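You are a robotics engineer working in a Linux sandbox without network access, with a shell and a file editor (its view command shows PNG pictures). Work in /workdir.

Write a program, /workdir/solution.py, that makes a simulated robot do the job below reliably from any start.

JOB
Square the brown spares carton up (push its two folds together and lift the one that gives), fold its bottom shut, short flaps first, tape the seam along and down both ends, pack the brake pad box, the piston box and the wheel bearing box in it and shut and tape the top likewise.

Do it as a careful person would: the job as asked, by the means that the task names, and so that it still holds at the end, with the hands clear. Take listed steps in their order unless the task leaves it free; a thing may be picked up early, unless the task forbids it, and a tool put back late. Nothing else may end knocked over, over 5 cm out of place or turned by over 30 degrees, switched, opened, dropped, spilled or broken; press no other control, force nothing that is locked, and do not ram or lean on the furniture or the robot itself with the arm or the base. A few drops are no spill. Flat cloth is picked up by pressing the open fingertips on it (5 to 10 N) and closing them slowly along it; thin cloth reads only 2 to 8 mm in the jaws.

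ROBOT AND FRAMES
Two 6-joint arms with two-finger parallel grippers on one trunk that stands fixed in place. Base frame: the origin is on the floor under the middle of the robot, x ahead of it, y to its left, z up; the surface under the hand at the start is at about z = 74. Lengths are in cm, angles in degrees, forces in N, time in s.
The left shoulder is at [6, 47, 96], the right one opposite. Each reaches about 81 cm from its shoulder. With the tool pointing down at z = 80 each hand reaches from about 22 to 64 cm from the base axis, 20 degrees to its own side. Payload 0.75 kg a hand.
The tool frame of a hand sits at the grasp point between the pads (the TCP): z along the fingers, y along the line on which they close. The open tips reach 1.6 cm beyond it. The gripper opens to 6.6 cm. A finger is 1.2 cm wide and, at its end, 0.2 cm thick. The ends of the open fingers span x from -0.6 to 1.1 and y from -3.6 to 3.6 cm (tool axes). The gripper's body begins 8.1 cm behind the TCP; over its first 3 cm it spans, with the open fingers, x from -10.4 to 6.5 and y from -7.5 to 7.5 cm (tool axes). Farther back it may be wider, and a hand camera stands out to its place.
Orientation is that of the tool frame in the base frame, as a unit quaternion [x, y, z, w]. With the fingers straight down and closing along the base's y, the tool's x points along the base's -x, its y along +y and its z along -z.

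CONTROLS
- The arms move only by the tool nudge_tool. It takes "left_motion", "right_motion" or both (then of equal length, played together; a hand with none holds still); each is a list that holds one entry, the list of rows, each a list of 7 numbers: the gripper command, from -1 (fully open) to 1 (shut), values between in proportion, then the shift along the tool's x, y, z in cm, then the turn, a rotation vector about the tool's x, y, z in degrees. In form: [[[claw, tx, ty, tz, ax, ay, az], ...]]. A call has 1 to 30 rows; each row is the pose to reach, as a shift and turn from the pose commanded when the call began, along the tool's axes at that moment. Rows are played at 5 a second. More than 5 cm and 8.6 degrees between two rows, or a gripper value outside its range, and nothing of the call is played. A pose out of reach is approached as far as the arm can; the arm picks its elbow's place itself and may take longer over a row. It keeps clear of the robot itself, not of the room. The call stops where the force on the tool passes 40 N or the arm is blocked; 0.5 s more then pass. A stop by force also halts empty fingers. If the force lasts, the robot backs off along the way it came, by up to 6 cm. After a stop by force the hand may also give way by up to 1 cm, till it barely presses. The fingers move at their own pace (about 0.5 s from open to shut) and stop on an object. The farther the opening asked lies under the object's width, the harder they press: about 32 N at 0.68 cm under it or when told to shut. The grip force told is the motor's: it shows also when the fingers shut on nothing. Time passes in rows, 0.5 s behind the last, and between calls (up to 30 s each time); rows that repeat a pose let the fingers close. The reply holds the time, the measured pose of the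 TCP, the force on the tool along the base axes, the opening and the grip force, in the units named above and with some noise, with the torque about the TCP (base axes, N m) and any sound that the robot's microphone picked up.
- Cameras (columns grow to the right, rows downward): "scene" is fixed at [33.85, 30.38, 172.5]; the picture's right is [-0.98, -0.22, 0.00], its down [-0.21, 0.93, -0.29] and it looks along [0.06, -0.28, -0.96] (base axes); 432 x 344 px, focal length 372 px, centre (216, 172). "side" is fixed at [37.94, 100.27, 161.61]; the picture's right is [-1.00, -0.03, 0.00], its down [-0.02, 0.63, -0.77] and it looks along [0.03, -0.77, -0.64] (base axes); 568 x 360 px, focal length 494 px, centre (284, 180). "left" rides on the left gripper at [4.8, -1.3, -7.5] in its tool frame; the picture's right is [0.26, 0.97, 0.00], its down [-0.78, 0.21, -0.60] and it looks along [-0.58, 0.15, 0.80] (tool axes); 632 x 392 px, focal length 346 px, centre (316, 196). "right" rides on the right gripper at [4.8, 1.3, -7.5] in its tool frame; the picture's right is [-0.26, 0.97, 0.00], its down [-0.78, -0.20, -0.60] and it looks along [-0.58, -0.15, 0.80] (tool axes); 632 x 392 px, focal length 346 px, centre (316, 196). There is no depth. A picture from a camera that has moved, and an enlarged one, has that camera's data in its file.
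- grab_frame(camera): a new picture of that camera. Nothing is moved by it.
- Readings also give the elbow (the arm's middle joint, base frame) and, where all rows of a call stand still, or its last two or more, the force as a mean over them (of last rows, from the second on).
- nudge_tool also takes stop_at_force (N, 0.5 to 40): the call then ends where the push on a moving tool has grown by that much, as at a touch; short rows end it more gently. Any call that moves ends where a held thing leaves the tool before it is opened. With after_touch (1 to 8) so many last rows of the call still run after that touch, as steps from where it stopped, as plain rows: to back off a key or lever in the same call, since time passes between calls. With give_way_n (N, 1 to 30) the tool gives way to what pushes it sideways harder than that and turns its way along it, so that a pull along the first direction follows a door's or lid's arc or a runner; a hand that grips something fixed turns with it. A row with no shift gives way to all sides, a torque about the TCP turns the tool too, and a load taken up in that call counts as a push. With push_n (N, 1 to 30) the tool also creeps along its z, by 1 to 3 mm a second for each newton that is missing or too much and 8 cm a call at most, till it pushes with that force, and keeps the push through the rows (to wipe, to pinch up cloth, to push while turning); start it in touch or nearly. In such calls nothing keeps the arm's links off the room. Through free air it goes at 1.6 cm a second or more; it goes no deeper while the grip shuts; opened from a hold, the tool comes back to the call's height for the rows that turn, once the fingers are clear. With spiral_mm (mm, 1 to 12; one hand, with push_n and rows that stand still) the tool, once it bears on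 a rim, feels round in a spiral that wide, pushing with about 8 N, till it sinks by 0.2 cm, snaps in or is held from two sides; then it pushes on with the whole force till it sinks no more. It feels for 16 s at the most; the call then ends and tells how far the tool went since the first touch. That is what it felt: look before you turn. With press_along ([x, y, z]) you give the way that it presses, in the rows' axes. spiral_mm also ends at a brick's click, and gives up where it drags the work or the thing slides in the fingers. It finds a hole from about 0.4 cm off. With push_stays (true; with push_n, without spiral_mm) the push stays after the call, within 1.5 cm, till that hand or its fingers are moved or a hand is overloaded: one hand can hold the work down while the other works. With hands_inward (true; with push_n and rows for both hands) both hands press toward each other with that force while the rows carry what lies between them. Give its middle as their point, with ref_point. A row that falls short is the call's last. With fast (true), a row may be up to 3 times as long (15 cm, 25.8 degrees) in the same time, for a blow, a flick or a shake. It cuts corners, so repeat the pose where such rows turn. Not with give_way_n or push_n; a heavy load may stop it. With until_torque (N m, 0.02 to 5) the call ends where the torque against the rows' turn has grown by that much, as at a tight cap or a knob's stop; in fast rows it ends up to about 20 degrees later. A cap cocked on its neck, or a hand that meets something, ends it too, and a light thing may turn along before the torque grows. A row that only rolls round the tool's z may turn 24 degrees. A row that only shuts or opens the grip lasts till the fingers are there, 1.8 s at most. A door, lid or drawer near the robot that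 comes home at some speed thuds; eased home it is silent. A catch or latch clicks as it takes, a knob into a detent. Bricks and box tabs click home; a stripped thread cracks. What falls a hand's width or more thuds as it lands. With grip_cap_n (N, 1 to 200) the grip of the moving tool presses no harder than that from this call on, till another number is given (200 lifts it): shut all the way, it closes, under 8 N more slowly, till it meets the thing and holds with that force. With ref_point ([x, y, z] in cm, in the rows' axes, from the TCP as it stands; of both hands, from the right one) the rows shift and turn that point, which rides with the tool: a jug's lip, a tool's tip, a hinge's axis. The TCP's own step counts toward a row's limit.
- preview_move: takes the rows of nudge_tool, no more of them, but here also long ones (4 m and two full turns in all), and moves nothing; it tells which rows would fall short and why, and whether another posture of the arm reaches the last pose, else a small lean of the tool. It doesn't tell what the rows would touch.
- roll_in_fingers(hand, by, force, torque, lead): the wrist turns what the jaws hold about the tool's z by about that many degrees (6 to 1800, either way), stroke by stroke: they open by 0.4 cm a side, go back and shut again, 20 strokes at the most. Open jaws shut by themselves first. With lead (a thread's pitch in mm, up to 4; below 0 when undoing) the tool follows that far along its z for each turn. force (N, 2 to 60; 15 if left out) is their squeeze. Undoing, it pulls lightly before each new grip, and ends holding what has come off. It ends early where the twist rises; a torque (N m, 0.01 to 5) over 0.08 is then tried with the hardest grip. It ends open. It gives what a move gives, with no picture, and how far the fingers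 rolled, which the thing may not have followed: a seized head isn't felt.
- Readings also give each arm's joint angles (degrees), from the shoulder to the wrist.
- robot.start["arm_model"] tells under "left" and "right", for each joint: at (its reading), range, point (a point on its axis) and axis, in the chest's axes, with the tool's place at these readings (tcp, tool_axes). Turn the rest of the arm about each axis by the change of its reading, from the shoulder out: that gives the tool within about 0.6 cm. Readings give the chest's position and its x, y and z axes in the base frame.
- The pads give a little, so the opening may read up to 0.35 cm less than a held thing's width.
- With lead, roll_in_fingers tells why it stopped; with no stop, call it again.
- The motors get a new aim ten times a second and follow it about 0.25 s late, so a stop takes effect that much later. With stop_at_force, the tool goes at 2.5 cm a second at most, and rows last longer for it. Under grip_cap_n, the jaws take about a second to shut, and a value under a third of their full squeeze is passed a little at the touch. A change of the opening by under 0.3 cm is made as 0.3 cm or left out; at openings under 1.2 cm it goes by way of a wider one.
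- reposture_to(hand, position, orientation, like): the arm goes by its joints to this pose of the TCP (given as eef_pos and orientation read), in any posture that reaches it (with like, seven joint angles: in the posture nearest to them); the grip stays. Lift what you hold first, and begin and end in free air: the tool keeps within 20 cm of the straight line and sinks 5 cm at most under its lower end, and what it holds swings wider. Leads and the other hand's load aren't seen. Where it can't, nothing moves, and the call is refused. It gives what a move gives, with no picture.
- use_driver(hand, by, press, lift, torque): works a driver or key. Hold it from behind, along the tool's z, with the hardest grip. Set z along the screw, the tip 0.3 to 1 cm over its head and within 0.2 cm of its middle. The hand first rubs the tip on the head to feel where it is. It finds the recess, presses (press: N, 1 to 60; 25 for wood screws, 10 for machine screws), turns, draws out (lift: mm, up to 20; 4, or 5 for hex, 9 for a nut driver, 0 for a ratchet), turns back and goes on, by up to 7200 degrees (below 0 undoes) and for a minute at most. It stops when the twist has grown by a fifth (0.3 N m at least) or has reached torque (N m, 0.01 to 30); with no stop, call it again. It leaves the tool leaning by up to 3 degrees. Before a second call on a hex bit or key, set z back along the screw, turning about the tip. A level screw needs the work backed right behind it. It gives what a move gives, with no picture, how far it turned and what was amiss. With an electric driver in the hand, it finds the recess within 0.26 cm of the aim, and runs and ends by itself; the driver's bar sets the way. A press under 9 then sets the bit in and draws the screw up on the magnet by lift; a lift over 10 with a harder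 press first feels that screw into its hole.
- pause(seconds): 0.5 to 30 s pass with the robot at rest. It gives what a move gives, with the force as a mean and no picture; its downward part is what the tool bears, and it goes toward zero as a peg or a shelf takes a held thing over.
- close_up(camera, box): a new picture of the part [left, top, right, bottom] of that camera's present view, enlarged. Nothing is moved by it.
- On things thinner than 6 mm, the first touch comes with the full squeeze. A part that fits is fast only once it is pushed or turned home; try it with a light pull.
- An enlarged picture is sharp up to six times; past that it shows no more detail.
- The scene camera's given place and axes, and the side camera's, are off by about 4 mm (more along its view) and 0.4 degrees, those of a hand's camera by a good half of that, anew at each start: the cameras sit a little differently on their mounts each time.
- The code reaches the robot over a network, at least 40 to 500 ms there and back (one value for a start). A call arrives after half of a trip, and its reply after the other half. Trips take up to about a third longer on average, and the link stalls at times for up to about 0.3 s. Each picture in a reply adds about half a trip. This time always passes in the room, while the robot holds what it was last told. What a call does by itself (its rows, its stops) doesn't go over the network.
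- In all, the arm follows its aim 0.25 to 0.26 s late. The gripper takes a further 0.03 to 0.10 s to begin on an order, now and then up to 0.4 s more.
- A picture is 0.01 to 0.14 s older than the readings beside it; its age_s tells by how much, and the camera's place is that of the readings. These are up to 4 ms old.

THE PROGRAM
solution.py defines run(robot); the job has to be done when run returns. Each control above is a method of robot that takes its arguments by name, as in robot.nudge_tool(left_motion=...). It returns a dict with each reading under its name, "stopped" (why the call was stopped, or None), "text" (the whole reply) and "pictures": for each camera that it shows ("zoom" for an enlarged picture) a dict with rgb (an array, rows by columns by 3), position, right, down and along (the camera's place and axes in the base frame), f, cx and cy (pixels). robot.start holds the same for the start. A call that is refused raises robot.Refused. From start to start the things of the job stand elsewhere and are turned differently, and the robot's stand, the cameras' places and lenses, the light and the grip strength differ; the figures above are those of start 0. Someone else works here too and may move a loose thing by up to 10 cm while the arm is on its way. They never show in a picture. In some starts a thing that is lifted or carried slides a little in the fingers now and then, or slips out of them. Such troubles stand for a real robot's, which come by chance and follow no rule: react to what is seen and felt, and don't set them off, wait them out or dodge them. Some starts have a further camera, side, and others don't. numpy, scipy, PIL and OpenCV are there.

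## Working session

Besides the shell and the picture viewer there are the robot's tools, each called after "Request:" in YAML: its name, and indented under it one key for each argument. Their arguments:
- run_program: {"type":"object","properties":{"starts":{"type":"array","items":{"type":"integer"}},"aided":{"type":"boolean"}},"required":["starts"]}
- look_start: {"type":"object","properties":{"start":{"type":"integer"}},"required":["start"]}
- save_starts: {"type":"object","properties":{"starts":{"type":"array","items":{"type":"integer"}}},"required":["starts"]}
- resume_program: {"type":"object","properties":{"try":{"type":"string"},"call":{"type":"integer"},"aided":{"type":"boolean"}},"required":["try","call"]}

Start 0 reads:
clock: 0.0
left_eef_pos: [36.16, 20.86, 104.79]
left_orientation: [0.002, 1.0, 0.004, -0.006]
left_contact_force: [-0.3, -0.5, 0.0]
left_moment: [-0.02, -0.01, 0.03]
left_gripper_width: 6.59
left_grasp_force: 0.1
left_joint angles: [40.9, 8.3, 0.0, 81.8, 0.1, 90.8, 40.7]
left_elbow: [13.7, 40.31, 124.79]
right_eef_pos: [34.51, -7.06, 100.78]
right_orientation: [-0.002, 1.0, -0.007, -0.004]
right_contact_force: [0.1, -0.2, 0.0]
right_moment: [0.02, 0.0, 0.02]
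right_gripper_width: 6.59
right_grasp_force: 0.0
right_joint angles: [54.5, 28.2, 0.0, 59.6, 0.0, 93.1, 54.2]
right_elbow: [17.3, -31.2, 119.59]
chest position: [-0.0, -0.02, 95.99]
chest axes: [[1.0, 0.0, 0.0], [0.0, 1.0, 0.0], [0.0, 0.0, 1.0]]
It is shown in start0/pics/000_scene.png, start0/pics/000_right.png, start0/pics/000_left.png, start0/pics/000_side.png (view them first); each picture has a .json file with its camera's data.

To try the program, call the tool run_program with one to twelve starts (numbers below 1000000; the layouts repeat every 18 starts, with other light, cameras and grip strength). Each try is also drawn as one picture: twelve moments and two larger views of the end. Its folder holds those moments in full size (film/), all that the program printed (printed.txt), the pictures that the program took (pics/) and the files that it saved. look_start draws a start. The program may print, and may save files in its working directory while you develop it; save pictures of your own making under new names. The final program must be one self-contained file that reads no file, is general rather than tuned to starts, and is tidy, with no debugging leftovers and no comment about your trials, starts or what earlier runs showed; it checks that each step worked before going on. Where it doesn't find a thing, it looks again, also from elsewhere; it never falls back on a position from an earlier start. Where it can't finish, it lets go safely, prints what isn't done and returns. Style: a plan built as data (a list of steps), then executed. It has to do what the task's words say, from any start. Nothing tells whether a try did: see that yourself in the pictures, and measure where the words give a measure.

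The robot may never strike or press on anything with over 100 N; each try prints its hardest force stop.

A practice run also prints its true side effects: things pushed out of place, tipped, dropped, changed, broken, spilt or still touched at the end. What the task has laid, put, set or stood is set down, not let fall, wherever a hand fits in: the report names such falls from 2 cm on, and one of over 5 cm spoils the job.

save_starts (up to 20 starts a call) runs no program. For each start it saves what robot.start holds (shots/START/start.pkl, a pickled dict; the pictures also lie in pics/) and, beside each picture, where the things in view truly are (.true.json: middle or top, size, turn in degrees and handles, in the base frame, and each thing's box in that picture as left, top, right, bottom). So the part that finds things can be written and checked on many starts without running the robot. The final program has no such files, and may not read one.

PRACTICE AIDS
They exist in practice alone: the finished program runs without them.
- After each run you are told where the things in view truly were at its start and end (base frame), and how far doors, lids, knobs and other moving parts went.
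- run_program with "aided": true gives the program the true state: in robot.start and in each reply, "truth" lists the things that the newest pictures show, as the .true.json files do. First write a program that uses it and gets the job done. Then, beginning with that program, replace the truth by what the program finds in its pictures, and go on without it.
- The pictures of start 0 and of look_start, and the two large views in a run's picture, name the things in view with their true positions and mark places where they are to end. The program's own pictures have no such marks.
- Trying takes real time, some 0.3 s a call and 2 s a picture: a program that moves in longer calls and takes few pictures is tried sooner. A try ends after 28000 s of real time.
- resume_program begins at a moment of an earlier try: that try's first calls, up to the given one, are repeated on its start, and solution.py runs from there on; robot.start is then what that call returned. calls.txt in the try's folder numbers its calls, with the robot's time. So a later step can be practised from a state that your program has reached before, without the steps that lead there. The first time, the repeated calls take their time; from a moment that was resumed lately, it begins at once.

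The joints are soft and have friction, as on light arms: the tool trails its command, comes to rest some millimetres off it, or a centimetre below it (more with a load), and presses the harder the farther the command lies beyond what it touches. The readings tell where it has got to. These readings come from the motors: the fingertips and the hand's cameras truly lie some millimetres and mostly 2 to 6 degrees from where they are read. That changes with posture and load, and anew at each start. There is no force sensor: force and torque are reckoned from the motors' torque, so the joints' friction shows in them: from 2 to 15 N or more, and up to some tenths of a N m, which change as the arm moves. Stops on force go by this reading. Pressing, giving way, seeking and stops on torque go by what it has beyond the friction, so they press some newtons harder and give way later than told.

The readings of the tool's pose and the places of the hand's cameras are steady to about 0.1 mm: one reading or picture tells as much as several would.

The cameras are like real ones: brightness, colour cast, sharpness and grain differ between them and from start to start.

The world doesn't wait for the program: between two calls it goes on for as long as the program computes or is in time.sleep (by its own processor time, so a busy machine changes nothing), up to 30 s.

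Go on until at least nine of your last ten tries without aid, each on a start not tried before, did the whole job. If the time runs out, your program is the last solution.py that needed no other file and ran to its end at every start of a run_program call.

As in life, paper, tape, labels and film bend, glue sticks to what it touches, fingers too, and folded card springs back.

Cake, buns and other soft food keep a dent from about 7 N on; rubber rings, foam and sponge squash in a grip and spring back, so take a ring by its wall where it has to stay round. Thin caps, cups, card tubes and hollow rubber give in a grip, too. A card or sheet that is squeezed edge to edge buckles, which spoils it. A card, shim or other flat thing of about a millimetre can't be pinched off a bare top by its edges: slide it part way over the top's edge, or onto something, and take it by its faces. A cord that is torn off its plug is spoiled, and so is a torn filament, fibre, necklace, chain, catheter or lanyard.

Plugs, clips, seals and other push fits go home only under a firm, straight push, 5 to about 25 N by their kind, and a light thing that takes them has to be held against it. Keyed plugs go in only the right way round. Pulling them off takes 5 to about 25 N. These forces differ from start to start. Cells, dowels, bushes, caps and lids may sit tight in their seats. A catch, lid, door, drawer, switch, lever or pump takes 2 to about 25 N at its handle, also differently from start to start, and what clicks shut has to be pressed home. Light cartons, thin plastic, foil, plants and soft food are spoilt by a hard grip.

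```bash
cd /workdir; ls -laR . | head -50; cat start0/pics/*.json; nproc; free -g; python3 --version
```

```text
.:
total 16
drwxr-xr-x  4 agent agent 4096 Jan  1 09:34 .
drwxr-xr-x 22 root  root  4096 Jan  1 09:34 ..
drwxr-xr-x  2 agent agent 4096 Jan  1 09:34 pics
drwxr-xr-x  3 agent agent 4096 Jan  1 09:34 start0

./pics:
total 8
drwxr-xr-x 2 agent agent 4096 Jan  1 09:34 .
drwxr-xr-x 4 agent agent 4096 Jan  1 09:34 ..

./start0:
total 12
drwxr-xr-x 3 agent agent 4096 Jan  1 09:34 .
drwxr-xr-x 4 agent agent 4096 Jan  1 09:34 ..
drwxr-xr-x 2 agent agent 4096 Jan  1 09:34 pics

./start0/pics:
total 1360
drwxr-xr-x 2 agent agent   4096 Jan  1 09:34 .
drwxr-xr-x 3 agent agent   4096 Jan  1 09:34 ..
-rw-r--r-- 1 agent agent    195 Jan  1  1970 000_left.json
-rw-r--r-- 1 agent agent 370163 Jan  1  1970 000_left.png
-rw-r--r-- 1 agent agent    195 Jan  1  1970 000_right.json
-rw-r--r-- 1 agent agent 378340 Jan  1  1970 000_right.png
-rw-r--r-- 1 agent agent    196 Jan  1  1970 000_scene.json
-rw-r--r-- 1 agent agent 264193 Jan  1  1970 000_scene.png
-rw-r--r-- 1 agent agent    198 Jan  1  1970 000_side.json
-rw-r--r-- 1 agent agent 347092 Jan  1  1970 000_side.png
{"position": [31.43, 19.49, 112.34], "right": [-0.252, 0.9676, 0.0133], "down": [0.7849, 0.1964, 0.5878], "along": [0.5661, 0.1585, -0.8089], "f": 346.3, "cx": 316.0, "cy": 196.0, "age_s": 0.035}{"position": [29.8, -5.74, 108.35], "right": [0.2525, 0.9675, -0.0151], "down": [0.7823, -0.195, 0.5915], "along": [0.5693, -0.1611, -0.8061], "f": 346.3, "cx": 316.0, "cy": 196.0, "age_s": 0.04}{"position": [33.85, 30.38, 172.5], "right": [-0.9761, -0.2175, 0.0], "down": [-0.2082, 0.9344, -0.2891], "along": [0.0629, -0.2821, -0.9573], "f": 372.1, "cx": 216.0, "cy": 172.0, "age_s": 0.046}{"position": [37.94, 100.27, 161.61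], "right": [-0.9994, -0.0344, 0.0], "down": [-0.0218, 0.6349, -0.7723], "along": [0.0265, -0.7718, -0.6353], "f": 494.5, "cx": 284.0, "cy": 180.0, "age_s": 0.036}2
               total        used        free      shared  buff/cache   available
Mem:               3           0           3           0           0           3
Swap:              0           0           0
Python 3.13.15
```

View /workdir/start0/pics/000_scene.png

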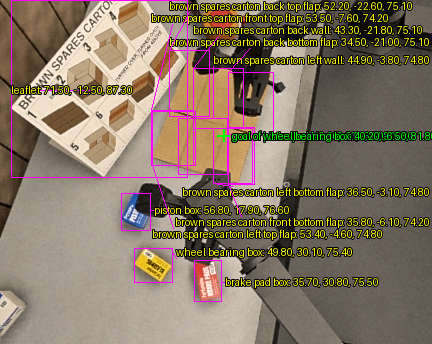

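View /workdir/start0/pics/000_side.png

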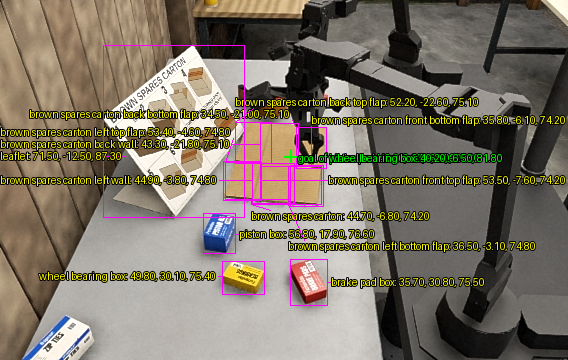

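View /workdir/start0/pics/000_left.png

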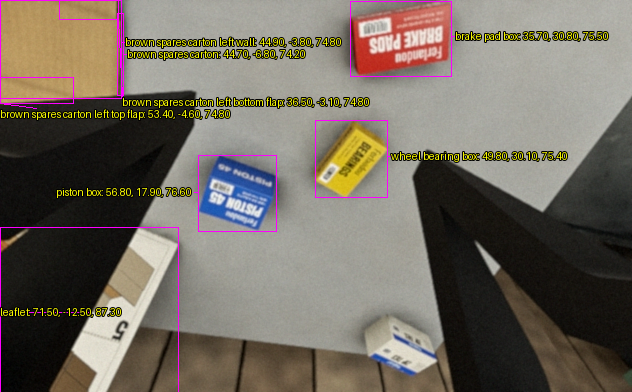

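View /workdir/start0/pics/000_right.png

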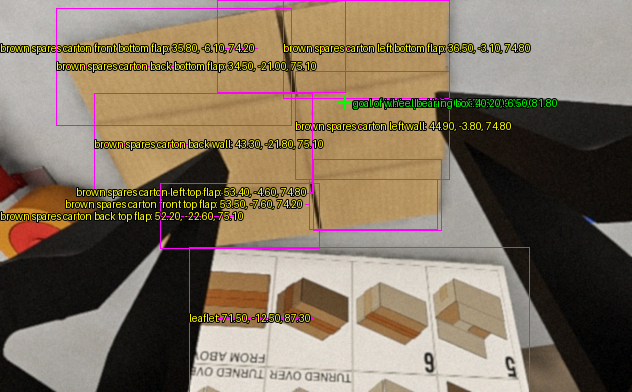

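Request:
save_starts:
  starts: [0,1,2,3,4,5,6,7,8,9,10,11,12,13,14,15,16,17]

```text
shots/0: start.pkl, pics/000_scene.true.json, pics/000_right.true.json, pics/000_left.true.json, pics/000_side.true.json
shots/1: start.pkl, pics/000_scene.true.json, pics/000_right.true.json, pics/000_left.true.json, pics/000_side.true.json
shots/2: start.pkl, pics/000_scene.true.json, pics/000_right.true.json, pics/000_left.true.json, pics/000_side.true.json
shots/3: start.pkl, pics/000_scene.true.json, pics/000_right.true.json, pics/000_left.true.json, pics/000_side.true.json
shots/4: start.pkl, pics/000_scene.true.json, pics/000_right.true.json, pics/000_left.true.json, pics/000_side.true.json
shots/5: start.pkl, pics/000_scene.true.json, pics/000_right.true.json, pics/000_left.true.json, pics/000_side.true.json
shots/6: start.pkl, pics/000_scene.true.json, pics/000_right.true.json, pics/000_left.true.json, pics/000_side.true.json
shots/7: start.pkl, pics/000_scene.true.json, pics/000_right.true.json, pics/000_left.true.json, pics/000_side.true.json
shots/8: start.pkl, pics/000_scene.true.json, pics/000_right.true.json, pics/000_left.true.json, pics/000_side.true.json
shots/9: start.pkl, pics/000_scene.true.json, pics/000_right.true.json, pics/000_left.true.json, pics/000_side.true.json
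shots/10: start.pkl, pics/000_scene.true.json, pics/000_right.true.json, pics/000_left.true.json, pics/000_side.true.json
shots/11: start.pkl, pics/000_scene.true.json, pics/000_right.true.json, pics/000_left.true.json, pics/000_side.true.json
shots/12: start.pkl, pics/000_scene.true.json, pics/000_right.true.json, pics/000_left.true.json, pics/000_side.true.json
shots/13: start.pkl, pics/000_scene.true.json, pics/000_right.true.json, pics/000_left.true.json, pics/000_side.true.json
shots/14: start.pkl, pics/000_scene.true.json, pics/000_right.true.json, pics/000_left.true.json, pics/000_side.true.json
shots/15: start.pkl, pics/000_scene.true.json, pics/000_right.true.json, pics/000_left.true.json, pics/000_side.true.json
shots/16: start.pkl, pics/000_scene.true.json, pics/000_right.true.json, pics/000_left.true.json, pics/000_side.true.json
shots/17: start.pkl, pics/000_scene.true.json, pics/000_right.true.json, pics/000_left.true.json, pics/000_side.true.json
```

Request:
look_start:
  start: 1

```text
clock: 0.0
left_eef_pos: [32.65, 13.45, 105.94]
left_orientation: [0.002, 1.0, 0.006, -0.005]
left_contact_force: [0.0, 0.1, 0.0]
left_moment: [-0.01, 0.01, -0.01]
left_gripper_width: 6.59
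left_grasp_force: 0.0
left_joint angles: [51.5, 14.5, 0.0, 71.0, 0.0, 95.4, 51.3]
left_elbow: [14.31, 36.6, 123.61]
right_eef_pos: [33.16, -11.93, 97.94]
right_orientation: [-0.002, 1.0, -0.006, -0.003]
right_contact_force: [0.3, 0.0, 0.2]
right_moment: [-0.02, 0.06, -0.02]
right_gripper_width: 6.59
right_grasp_force: 0.0
right_joint angles: [52.3, 18.2, 0.0, 80.9, 0.0, 81.7, 52.0]
right_elbow: [15.21, -35.11, 122.62]
chest position: [-0.01, -0.01, 96.0]
chest axes: [[1.0, 0.0, 0.0], [0.0, 1.0, 0.0], [0.0, 0.0, 1.0]]
pictures: runs/002_start1/pics/000_scene.png, runs/002_start1/pics/000_right.png, runs/002_start1/pics/000_left.png, runs/002_start1/pics/000_side.png
```

```bash
cd /workdir; ls shots/0 shots/0/pics; python3 -c "
import json
for c in ['scene','side','left','right']:
    print(c)
    d=json.load(open(f'shots/0/pics/000_{c}.true.json'))
    if isinstance(d,list):
        for e in d: print('  ',e)
    else: print(d)
import pickle
s=pickle.load(open('shots/0/start.pkl','rb'))
for k,v in s.items():
    if k=='pictures':
        for c,p in v.items(): print(c,{a:(b.shape if a=='rgb' else b) for a,b in p.items()})
    else: print(k,v)
"; pip list 2>/dev/null
```

```text
shots/0:
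pics
start.pkl

shots/0/pics:
000_left.json
000_left.png
000_left.true.json
000_right.json
000_right.png
000_right.true.json
000_scene.json
000_scene.png
000_scene.true.json
000_side.json
000_side.png
000_side.true.json
scene
{'time_s': 0.0, 'things': [{'name': 'brown spares carton', 'centre': [44.7, -6.8, 74.2], 'size': [21.0, 10.1, 0.4], 'yaw': -95.0, 'tilt': 0, 'foot_top_z': [74.0, 74.3]}, {'name': 'brake pad box', 'centre': [35.7, 30.8, 75.5], 'size': [9.0, 5.0, 3.0], 'yaw': -66.0, 'tilt': 0, 'foot_top_z': [74.0, 77.0], 'box': [194, 260, 221, 301]}, {'name': 'brown spares carton inside', 'top': [40.2, -6.5, 81.8], 'size': [19.8, 13.8], 'yaw': -95.0}, {'name': 'piston box', 'centre': [56.8, 17.9, 76.6], 'size': [7.5, 5.4, 5.2], 'yaw': -100.0, 'tilt': 0, 'foot_top_z': [74.0, 79.2], 'box': [121, 193, 150, 230]}, {'name': 'wheel bearing box', 'centre': [49.8, 30.1, 75.4], 'size': [8.0, 4.6, 2.8], 'yaw': -20.0, 'tilt': 0, 'foot_top_z': [74.0, 76.8], 'box': [134, 248, 172, 282]}, {'name': 'brown spares carton left bottom flap', 'centre': [36.5, -3.1, 74.8], 'handles': [[33.3, -5.2, 74.9]], 'moves': 'turns', 'axis': [-0.09, -1.0, 0.03], 'pivot': [40.3, -3.4, 74.8], 'now': 0.0, 'shut_open': [90.0, 0.0], 'box': [213, 128, 252, 183]}, {'name': 'brown spares carton front bottom flap', 'centre': [35.8, -6.1, 74.2], 'handles': [[33.1, -2.4, 74.2]], 'moves': 'turns', 'axis': [0.09, 1.0, 0.0], 'pivot': [39.6, -6.4, 74.2], 'now': 0.0, 'shut_open': [90.0, 0.0], 'box': [228, 127, 254, 184]}, {'name': 'brown spares carton left wall', 'centre': [44.9, -3.8, 74.8], 'moves': 'turns', 'axis': [-1.0, 0.09, 0.0], 'pivot': [44.3, -11.3, 74.9], 'now': 2.0, 'shut_open': [90.0, 0.0], 'box': [178, 118, 227, 174]}, {'name': 'brown spares carton back bottom flap', 'centre': [34.5, -21.0, 75.1], 'handles':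 [[31.2, -24.1, 75.1]], 'moves': 'turns', 'axis': [-0.09, -1.0, 0.0], 'pivot': [38.3, -21.3, 75.1], 'now': 0.0, 'shut_open': [90.0, 0.0], 'box': [228, 72, 273, 134]}, {'name': 'brown spares carton back wall', 'centre': [43.3, -21.8, 75.1], 'moves': 'turns', 'axis': [-1.0, 0.09, 0.0], 'pivot': [42.4, -32.2, 74.9], 'now': 178.0, 'shut_open': [90.0, 0.0], 'box': [193, 68, 243, 128]}, {'name': 'brown spares carton left top flap', 'centre': [53.4, -4.6, 74.8], 'handles': [[56.3, -4.9, 74.8]], 'moves': 'turns', 'axis': [0.09, 1.0, -0.03], 'pivot': [49.6, -4.3, 74.8], 'now': 0.0, 'shut_open': [90.0, 0.0], 'box': [152, 111, 195, 165]}, {'name': 'brown spares carton front top flap', 'centre': [53.5, -7.6, 74.2], 'handles': [[56.5, -7.9, 74.2]], 'moves': 'turns', 'axis': [-0.09, -1.0, 0.0], 'pivot': [49.7, -7.3, 74.2], 'now': 0.0, 'shut_open': [90.0, 0.0], 'box': [151, 110, 193, 165]}, {'name': 'brown spares carton back top flap', 'centre': [52.2, -22.6, 75.1], 'handles': [[55.2, -22.8, 75.1]], 'moves': 'turns', 'axis': [0.09, 1.0, 0.0], 'pivot': [48.4, -22.2, 75.1], 'now': 0.0, 'shut_open': [90.0, 0.0], 'box': [169, 50, 209, 116]}, {'name': 'leaflet', 'centre': [71.5, -12.5, 87.3], 'size': [42.0, 19.3, 26.5], 'yaw': -109.0, 'tilt': 0, 'foot_top_z': [74.0, 100.5], 'box': [11, 0, 187, 177]}]}
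side
{'time_s': 0.0, 'things': [{'name': 'brown spares carton', 'centre': [44.7, -6.8, 74.2], 'size': [21.0, 10.1, 0.4], 'yaw': -95.0, 'tilt': 0, 'foot_top_z': [74.0, 74.3], 'box': [251, 199, 290, 204]}, {'name': 'brake pad box', 'centre': [35.7, 30.8, 75.5], 'size': [9.0, 5.0, 3.0], 'yaw': -66.0, 'tilt': 0, 'foot_top_z': [74.0, 77.0], 'box': [290, 259, 327, 305]}, {'name': 'brown spares carton inside', 'top': [40.2, -6.5, 81.8], 'size': [19.8, 13.8], 'yaw': -95.0}, {'name': 'piston box', 'centre': [56.8, 17.9, 76.6], 'size': [7.5, 5.4, 5.2], 'yaw': -100.0, 'tilt': 0, 'foot_top_z': [74.0, 79.2], 'box': [203, 213, 235, 253]}, {'name': 'wheel bearing box', 'centre': [49.8, 30.1, 75.4], 'size': [8.0, 4.6, 2.8], 'yaw': -20.0, 'tilt': 0, 'foot_top_z': [74.0, 76.8], 'box': [222, 261, 264, 294]}, {'name': 'brown spares carton left bottom flap', 'centre': [36.5, -3.1, 74.8], 'handles': [[33.3, -5.2, 74.9]], 'moves': 'turns', 'axis': [-0.09, -1.0, 0.03], 'pivot': [40.3, -3.4, 74.8], 'now': 0.0, 'shut_open': [90.0, 0.0], 'box': [288, 166, 321, 204]}, {'name': 'brown spares carton front bottom flap', 'centre': [35.8, -6.1, 74.2], 'handles': [[33.1, -2.4, 74.2]], 'moves': 'turns', 'axis': [0.09, 1.0, 0.0], 'pivot': [39.6, -6.4, 74.2], 'now': 0.0, 'shut_open': [90.0, 0.0], 'box': [290, 165, 323, 206]}, {'name': 'brown spares carton left wall', 'centre': [44.9, -3.8, 74.8], 'moves': 'turns', 'axis': [-1.0, 0.09, 0.0], 'pivot': [44.3, -11.3, 74.9], 'now': 2.0, 'shut_open': [90.0, 0.0], 'box': [252, 163, 294, 203]}, {'name': 'brown spares carton back bottom flap', 'centre': [34.5, -21.0, 75.1], 'handles': [[31.2, -24.1, 75.1]], 'moves': 'turns', 'axis': [-0.09, -1.0, 0.0], 'pivot': [38.3, -21.3, 75.1], 'now': 0.0, 'shut_open': [90.0, 0.0], 'box': [296, 127, 326, 168]}, {'name': 'brown spares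 carton back wall', 'centre': [43.3, -21.8, 75.1], 'moves': 'turns', 'axis': [-1.0, 0.09, 0.0], 'pivot': [42.4, -32.2, 74.9], 'now': 178.0, 'shut_open': [90.0, 0.0], 'box': [260, 123, 298, 166]}, {'name': 'brown spares carton left top flap', 'centre': [53.4, -4.6, 74.8], 'handles': [[56.3, -4.9, 74.8]], 'moves': 'turns', 'axis': [0.09, 1.0, -0.03], 'pivot': [49.6, -4.3, 74.8], 'now': 0.0, 'shut_open': [90.0, 0.0], 'box': [225, 162, 261, 199]}, {'name': 'brown spares carton front top flap', 'centre': [53.5, -7.6, 74.2], 'handles': [[56.5, -7.9, 74.2]], 'moves': 'turns', 'axis': [-0.09, -1.0, 0.0], 'pivot': [49.7, -7.3, 74.2], 'now': 0.0, 'shut_open': [90.0, 0.0], 'box': [223, 161, 260, 200]}, {'name': 'brown spares carton back top flap', 'centre': [52.2, -22.6, 75.1], 'handles': [[55.2, -22.8, 75.1]], 'moves': 'turns', 'axis': [0.09, 1.0, 0.0], 'pivot': [48.4, -22.2, 75.1], 'now': 0.0, 'shut_open': [90.0, 0.0], 'box': [235, 122, 271, 163]}, {'name': 'leaflet', 'centre': [71.5, -12.5, 87.3], 'size': [42.0, 19.3, 26.5], 'yaw': -109.0, 'tilt': 0, 'foot_top_z': [74.0, 100.5], 'box': [103, 45, 244, 217]}]}
left
{'time_s': 0.0, 'things': [{'name': 'brown spares carton', 'centre': [44.7, -6.8, 74.2], 'size': [21.0, 10.1, 0.4], 'yaw': -95.0, 'tilt': 0, 'foot_top_z': [74.0, 74.3], 'box': [117, 13, 123, 95]}, {'name': 'brake pad box', 'centre': [35.7, 30.8, 75.5], 'size': [9.0, 5.0, 3.0], 'yaw': -66.0, 'tilt': 0, 'foot_top_z': [74.0, 77.0], 'box': [350, 1, 451, 76]}, {'name': 'brown spares carton inside', 'top': [40.2, -6.5, 81.8], 'size': [19.8, 13.8], 'yaw': -95.0}, {'name': 'piston box', 'centre': [56.8, 17.9, 76.6], 'size': [7.5, 5.4, 5.2], 'yaw': -100.0, 'tilt': 0, 'foot_top_z': [74.0, 79.2], 'box': [198, 155, 276, 231]}, {'name': 'wheel bearing box', 'centre': [49.8, 30.1, 75.4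], 'size': [8.0, 4.6, 2.8], 'yaw': -20.0, 'tilt': 0, 'foot_top_z': [74.0, 76.8], 'box': [315, 120, 387, 197]}, {'name': 'brown spares carton left bottom flap', 'centre': [36.5, -3.1, 74.8], 'handles': [[33.3, -5.2, 74.9]], 'moves': 'turns', 'axis': [-0.09, -1.0, 0.03], 'pivot': [40.3, -3.4, 74.8], 'now': 0.0, 'shut_open': [90.0, 0.0], 'box': [59, 0, 118, 19]}, {'name': 'brown spares carton front bottom flap', 'centre': [35.8, -6.1, 74.2], 'handles': [[33.1, -2.4, 74.2]], 'moves': 'turns', 'axis': [0.09, 1.0, 0.0], 'pivot': [39.6, -6.4, 74.2], 'now': 0.0, 'shut_open': [90.0, 0.0]}, {'name': 'brown spares carton left wall', 'centre': [44.9, -3.8, 74.8], 'moves': 'turns', 'axis': [-1.0, 0.09, 0.0], 'pivot': [44.3, -11.3, 74.9], 'now': 2.0, 'shut_open': [90.0, 0.0], 'box': [0, 0, 121, 98]}, {'name': 'brown spares carton back bottom flap', 'centre': [34.5, -21.0, 75.1], 'handles': [[31.2, -24.1, 75.1]], 'moves': 'turns', 'axis': [-0.09, -1.0, 0.0], 'pivot': [38.3, -21.3, 75.1], 'now': 0.0, 'shut_open': [90.0, 0.0]}, {'name': 'brown spares carton back wall', 'centre': [43.3, -21.8, 75.1], 'moves': 'turns', 'axis': [-1.0, 0.09, 0.0], 'pivot': [42.4, -32.2, 74.9], 'now': 178.0, 'shut_open': [90.0, 0.0]}, {'name': 'brown spares carton left top flap', 'centre': [53.4, -4.6, 74.8], 'handles': [[56.3, -4.9, 74.8]], 'moves': 'turns', 'axis': [0.09, 1.0, -0.03], 'pivot': [49.6, -4.3, 74.8], 'now': 0.0, 'shut_open': [90.0, 0.0], 'box': [0, 77, 73, 103]}, {'name': 'brown spares carton front top flap', 'centre': [53.5, -7.6, 74.2], 'handles': [[56.5, -7.9, 74.2]], 'moves': 'turns', 'axis': [-0.09, -1.0, 0.0], 'pivot': [49.7, -7.3, 74.2], 'now': 0.0, 'shut_open': [90.0, 0.0]}, {'name': 'brown spares carton back top flap', 'centre': [52.2, -22.6, 75.1], 'handles': [[55.2, -22.8, 75.1]], 'moves':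 'turns', 'axis': [0.09, 1.0, 0.0], 'pivot': [48.4, -22.2, 75.1], 'now': 0.0, 'shut_open': [90.0, 0.0]}, {'name': 'leaflet', 'centre': [71.5, -12.5, 87.3], 'size': [42.0, 19.3, 26.5], 'yaw': -109.0, 'tilt': 0, 'foot_top_z': [74.0, 100.5], 'box': [0, 227, 178, 392]}]}
right
{'time_s': 0.0, 'things': [{'name': 'brown spares carton', 'centre': [44.7, -6.8, 74.2], 'size': [21.0, 10.1, 0.4], 'yaw': -95.0, 'tilt': 0, 'foot_top_z': [74.0, 74.3]}, {'name': 'brake pad box', 'centre': [35.7, 30.8, 75.5], 'size': [9.0, 5.0, 3.0], 'yaw': -66.0, 'tilt': 0, 'foot_top_z': [74.0, 77.0]}, {'name': 'brown spares carton inside', 'top': [40.2, -6.5, 81.8], 'size': [19.8, 13.8], 'yaw': -95.0}, {'name': 'piston box', 'centre': [56.8, 17.9, 76.6], 'size': [7.5, 5.4, 5.2], 'yaw': -100.0, 'tilt': 0, 'foot_top_z': [74.0, 79.2]}, {'name': 'wheel bearing box', 'centre': [49.8, 30.1, 75.4], 'size': [8.0, 4.6, 2.8], 'yaw': -20.0, 'tilt': 0, 'foot_top_z': [74.0, 76.8]}, {'name': 'brown spares carton left bottom flap', 'centre': [36.5, -3.1, 74.8], 'handles': [[33.3, -5.2, 74.9]], 'moves': 'turns', 'axis': [-0.09, -1.0, 0.03], 'pivot': [40.3, -3.4, 74.8], 'now': 0.0, 'shut_open': [90.0, 0.0], 'box': [283, 0, 449, 98]}, {'name': 'brown spares carton front bottom flap', 'centre': [35.8, -6.1, 74.2], 'handles': [[33.1, -2.4, 74.2]], 'moves': 'turns', 'axis': [0.09, 1.0, 0.0], 'pivot': [39.6, -6.4, 74.2], 'now': 0.0, 'shut_open': [90.0, 0.0], 'box': [217, 0, 345, 92]}, {'name': 'brown spares carton left wall', 'centre': [44.9, -3.8, 74.8], 'moves': 'turns', 'axis': [-1.0, 0.09, 0.0], 'pivot': [44.3, -11.3, 74.9], 'now': 2.0, 'shut_open': [90.0, 0.0], 'box': [295, 71, 449, 179]}, {'name': 'brown spares carton back bottom flap', 'centre': [34.5, -21.0, 75.1], 'handles': [[31.2, -24.1, 75.1]], 'moves': 'turns',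 'axis': [-0.09, -1.0, 0.0], 'pivot': [38.3, -21.3, 75.1], 'now': 0.0, 'shut_open': [90.0, 0.0], 'box': [56, 8, 291, 125]}, {'name': 'brown spares carton back wall', 'centre': [43.3, -21.8, 75.1], 'moves': 'turns', 'axis': [-1.0, 0.09, 0.0], 'pivot': [42.4, -32.2, 74.9], 'now': 178.0, 'shut_open': [90.0, 0.0], 'box': [94, 93, 312, 193]}, {'name': 'brown spares carton left top flap', 'centre': [53.4, -4.6, 74.8], 'handles': [[56.3, -4.9, 74.8]], 'moves': 'turns', 'axis': [0.09, 1.0, -0.03], 'pivot': [49.6, -4.3, 74.8], 'now': 0.0, 'shut_open': [90.0, 0.0], 'box': [313, 159, 441, 230]}, {'name': 'brown spares carton front top flap', 'centre': [53.5, -7.6, 74.2], 'handles': [[56.5, -7.9, 74.2]], 'moves': 'turns', 'axis': [-0.09, -1.0, 0.0], 'pivot': [49.7, -7.3, 74.2], 'now': 0.0, 'shut_open': [90.0, 0.0], 'box': [309, 179, 437, 229]}, {'name': 'brown spares carton back top flap', 'centre': [52.2, -22.6, 75.1], 'handles': [[55.2, -22.8, 75.1]], 'moves': 'turns', 'axis': [0.09, 1.0, 0.0], 'pivot': [48.4, -22.2, 75.1], 'now': 0.0, 'shut_open': [90.0, 0.0], 'box': [160, 183, 319, 248]}, {'name': 'leaflet', 'centre': [71.5, -12.5, 87.3], 'size': [42.0, 19.3, 26.5], 'yaw': -109.0, 'tilt': 0, 'foot_top_z': [74.0, 100.5], 'box': [189, 247, 529, 392]}]}
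stopped None
text clock: 0.0
left_eef_pos: [36.16, 20.86, 104.79]
left_orientation: [0.002, 1.0, 0.004, -0.006]
left_contact_force: [-0.3, -0.5, 0.0]
left_moment: [-0.02, -0.01, 0.03]
left_gripper_width: 6.59
left_grasp_force: 0.1
left_joint angles: [40.9, 8.3, 0.0, 81.8, 0.1, 90.8, 40.7]
left_elbow: [13.7, 40.31, 124.79]
right_eef_pos: [34.51, -7.06, 100.78]
right_orientation: [-0.002, 1.0, -0.007, -0.004]
right_contact_force: [0.1, -0.2, 0.0]
right_moment: [0.02, 0.0, 0.02]
right_gripper_width: 6.59
right_grasp_force: 0.0
right_joint angles: [54.5, 28.2, 0.0, 59.6, 0.0, 93.1, 54.2]
right_elbow: [17.3, -31.2, 119.59]
chest position: [-0.0, -0.02, 95.99]
chest axes: [[1.0, 0.0, 0.0], [0.0, 1.0, 0.0], [0.0, 0.0, 1.0]]
clock 0.0
left_eef_pos [36.16, 20.86, 104.79]
left_orientation [0.002, 1.0, 0.004, -0.006]
left_contact_force [-0.3, -0.5, 0.0]
left_moment [-0.02, -0.01, 0.03]
left_gripper_width 6.59
left_grasp_force 0.1
left_joint angles [40.9, 8.3, 0.0, 81.8, 0.1, 90.8, 40.7]
left_elbow [13.7, 40.31, 124.79]
right_eef_pos [34.51, -7.06, 100.78]
right_orientation [-0.002, 1.0, -0.007, -0.004]
right_contact_force [0.1, -0.2, 0.0]
right_moment [0.02, 0.0, 0.02]
right_gripper_width 6.59
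right_grasp_force 0.0
right_joint angles [54.5, 28.2, 0.0, 59.6, 0.0, 93.1, 54.2]
right_elbow [17.3, -31.2, 119.59]
chest position [-0.0, -0.02, 95.99]
chest axes [[1.0, 0.0, 0.0], [0.0, 1.0, 0.0], [0.0, 0.0, 1.0]]
scene {'position': array([ 33.85,  30.38, 172.5 ]), 'right': array([-0.9761, -0.2175,  0.    ]), 'down': array([-0.2082,  0.9344, -0.2891]), 'along': array([ 0.0629, -0.2821, -0.9573]), 'f': 372.1, 'cx': 216.0, 'cy': 172.0, 'age_s': 0.046, 'rgb': (344, 432, 3)}
right {'position': array([ 29.8 ,  -5.74, 108.35]), 'right': array([ 0.2525,  0.9675, -0.0151]), 'down': array([ 0.7823, -0.195 ,  0.5915]), 'along': array([ 0.5693, -0.1611, -0.8061]), 'f': 346.3, 'cx': 316.0, 'cy': 196.0, 'age_s': 0.04, 'rgb': (392, 632, 3)}
left {'position': array([ 31.43,  19.49, 112.34]), 'right': array([-0.252 ,  0.9676,  0.0133]), 'down': array([0.7849, 0.1964, 0.5878]), 'along': array([ 0.5661,  0.1585, -0.8089]), 'f': 346.3, 'cx': 316.0, 'cy': 196.0, 'age_s': 0.035, 'rgb': (392, 632, 3)}
side {'position': array([ 37.94, 100.27, 161.61]), 'right': array([-0.9994, -0.0344,  0.    ]), 'down': array([-0.0218,  0.6349, -0.7723]), 'along': array([ 0.0265, -0.7718, -0.6353]), 'f': 494.5, 'cx': 284.0, 'cy': 180.0, 'age_s': 0.036, 'rgb': (360, 568, 3)}
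arm_model {'left': {'at': [40.89, 8.32, 0.0, 81.8, 0.13, 90.81, 40.67], 'range': [[-175.0, 175.0], [-104.0, 70.0], [0.0, 0.0], [2.0, 178.0], [-175.0, 175.0], [-105.0, 126.0], [-175.0, 175.0]], 'point': [[6.0, 47.0, -4.8], [6.0, 47.0, 0.0], [6.0, 47.0, 0.0], [13.74, 40.3, 28.82], [28.85, 27.21, 28.78], [36.41, 20.66, 28.76], [36.27, 20.76, 18.29]], 'axis': [[0.0, 0.0, -1.0], [0.6546, 0.7559, 0.0], [0.0, 0.0, 0.0], [0.6546, 0.7559, 0.0], [-0.7559, 0.6546, 0.0021], [0.6546, 0.756, -0.0022], [0.0138, -0.009, 0.9999]], 'slides': [False, False, False, False, False, False, False], 'tcp': [36.15, 20.84, 8.79], 'tool_axes': [[-0.9999, 0.0031, 0.013], [0.0032, 1.0, 0.009], [-0.013, 0.009, -0.9999]]}, 'right': {'at': [54.5, 28.23, 0.0, 59.61, -0.02, 93.14, 54.21], 'range': [[-175.0, 175.0], [-104.0, 70.0], [0.0, 0.0], [2.0, 178.0], [-175.0, 175.0], [-105.0, 126.0], [-175.0, 175.0]], 'point': [[6.0, -47.0, -4.8], [6.0, -47.0, 0.0], [6.0, -47.0, 0.0], [17.29, -31.18, 23.62], [28.89, -14.91, 24.37], [34.7, -6.77, 24.75], [34.6, -6.92, 14.27]], 'axis': [[0.0, 0.0, 1.0], [-0.8141, 0.5807, 0.0], [0.0, 0.0, 0.0], [-0.8141, 0.5807, 0.0], [0.5803, 0.8135, 0.0377], [-0.8141, 0.5807, -0.0004], [-0.0097, -0.0142, -0.9999]], 'slides': [False, False, False, False, False, False, False], 'tcp': [34.51, -7.06, 4.78], 'tool_axes': [[-1.0, -0.0041, 0.0089], [-0.0043, 0.9999, -0.0141], [-0.0089, -0.0142, -0.9999]]}}
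```

```bash
cd /workdir; mkdir -p tmp; python3 -c "
from PIL import Image
for cam,cols in (('scene',4),('side',3)):
  for part in range(2):
    ims=[Image.open(f'shots/{i}/pics/000_{cam}.png') for i in range(part*9,part*9+9)]
    w,h=ims[0].size
    S=Image.new('RGB',(w*3,h*3))
    for i,im in enumerate(ims): S.paste(im.resize((w,h)),((i%3)*w,(i//3)*h))
    S.save(f'tmp/sheet_{cam}{part}.png')
"; ls tmp
```

```text
sheet_scene0.png
sheet_scene1.png
sheet_side0.png
sheet_side1.png
```

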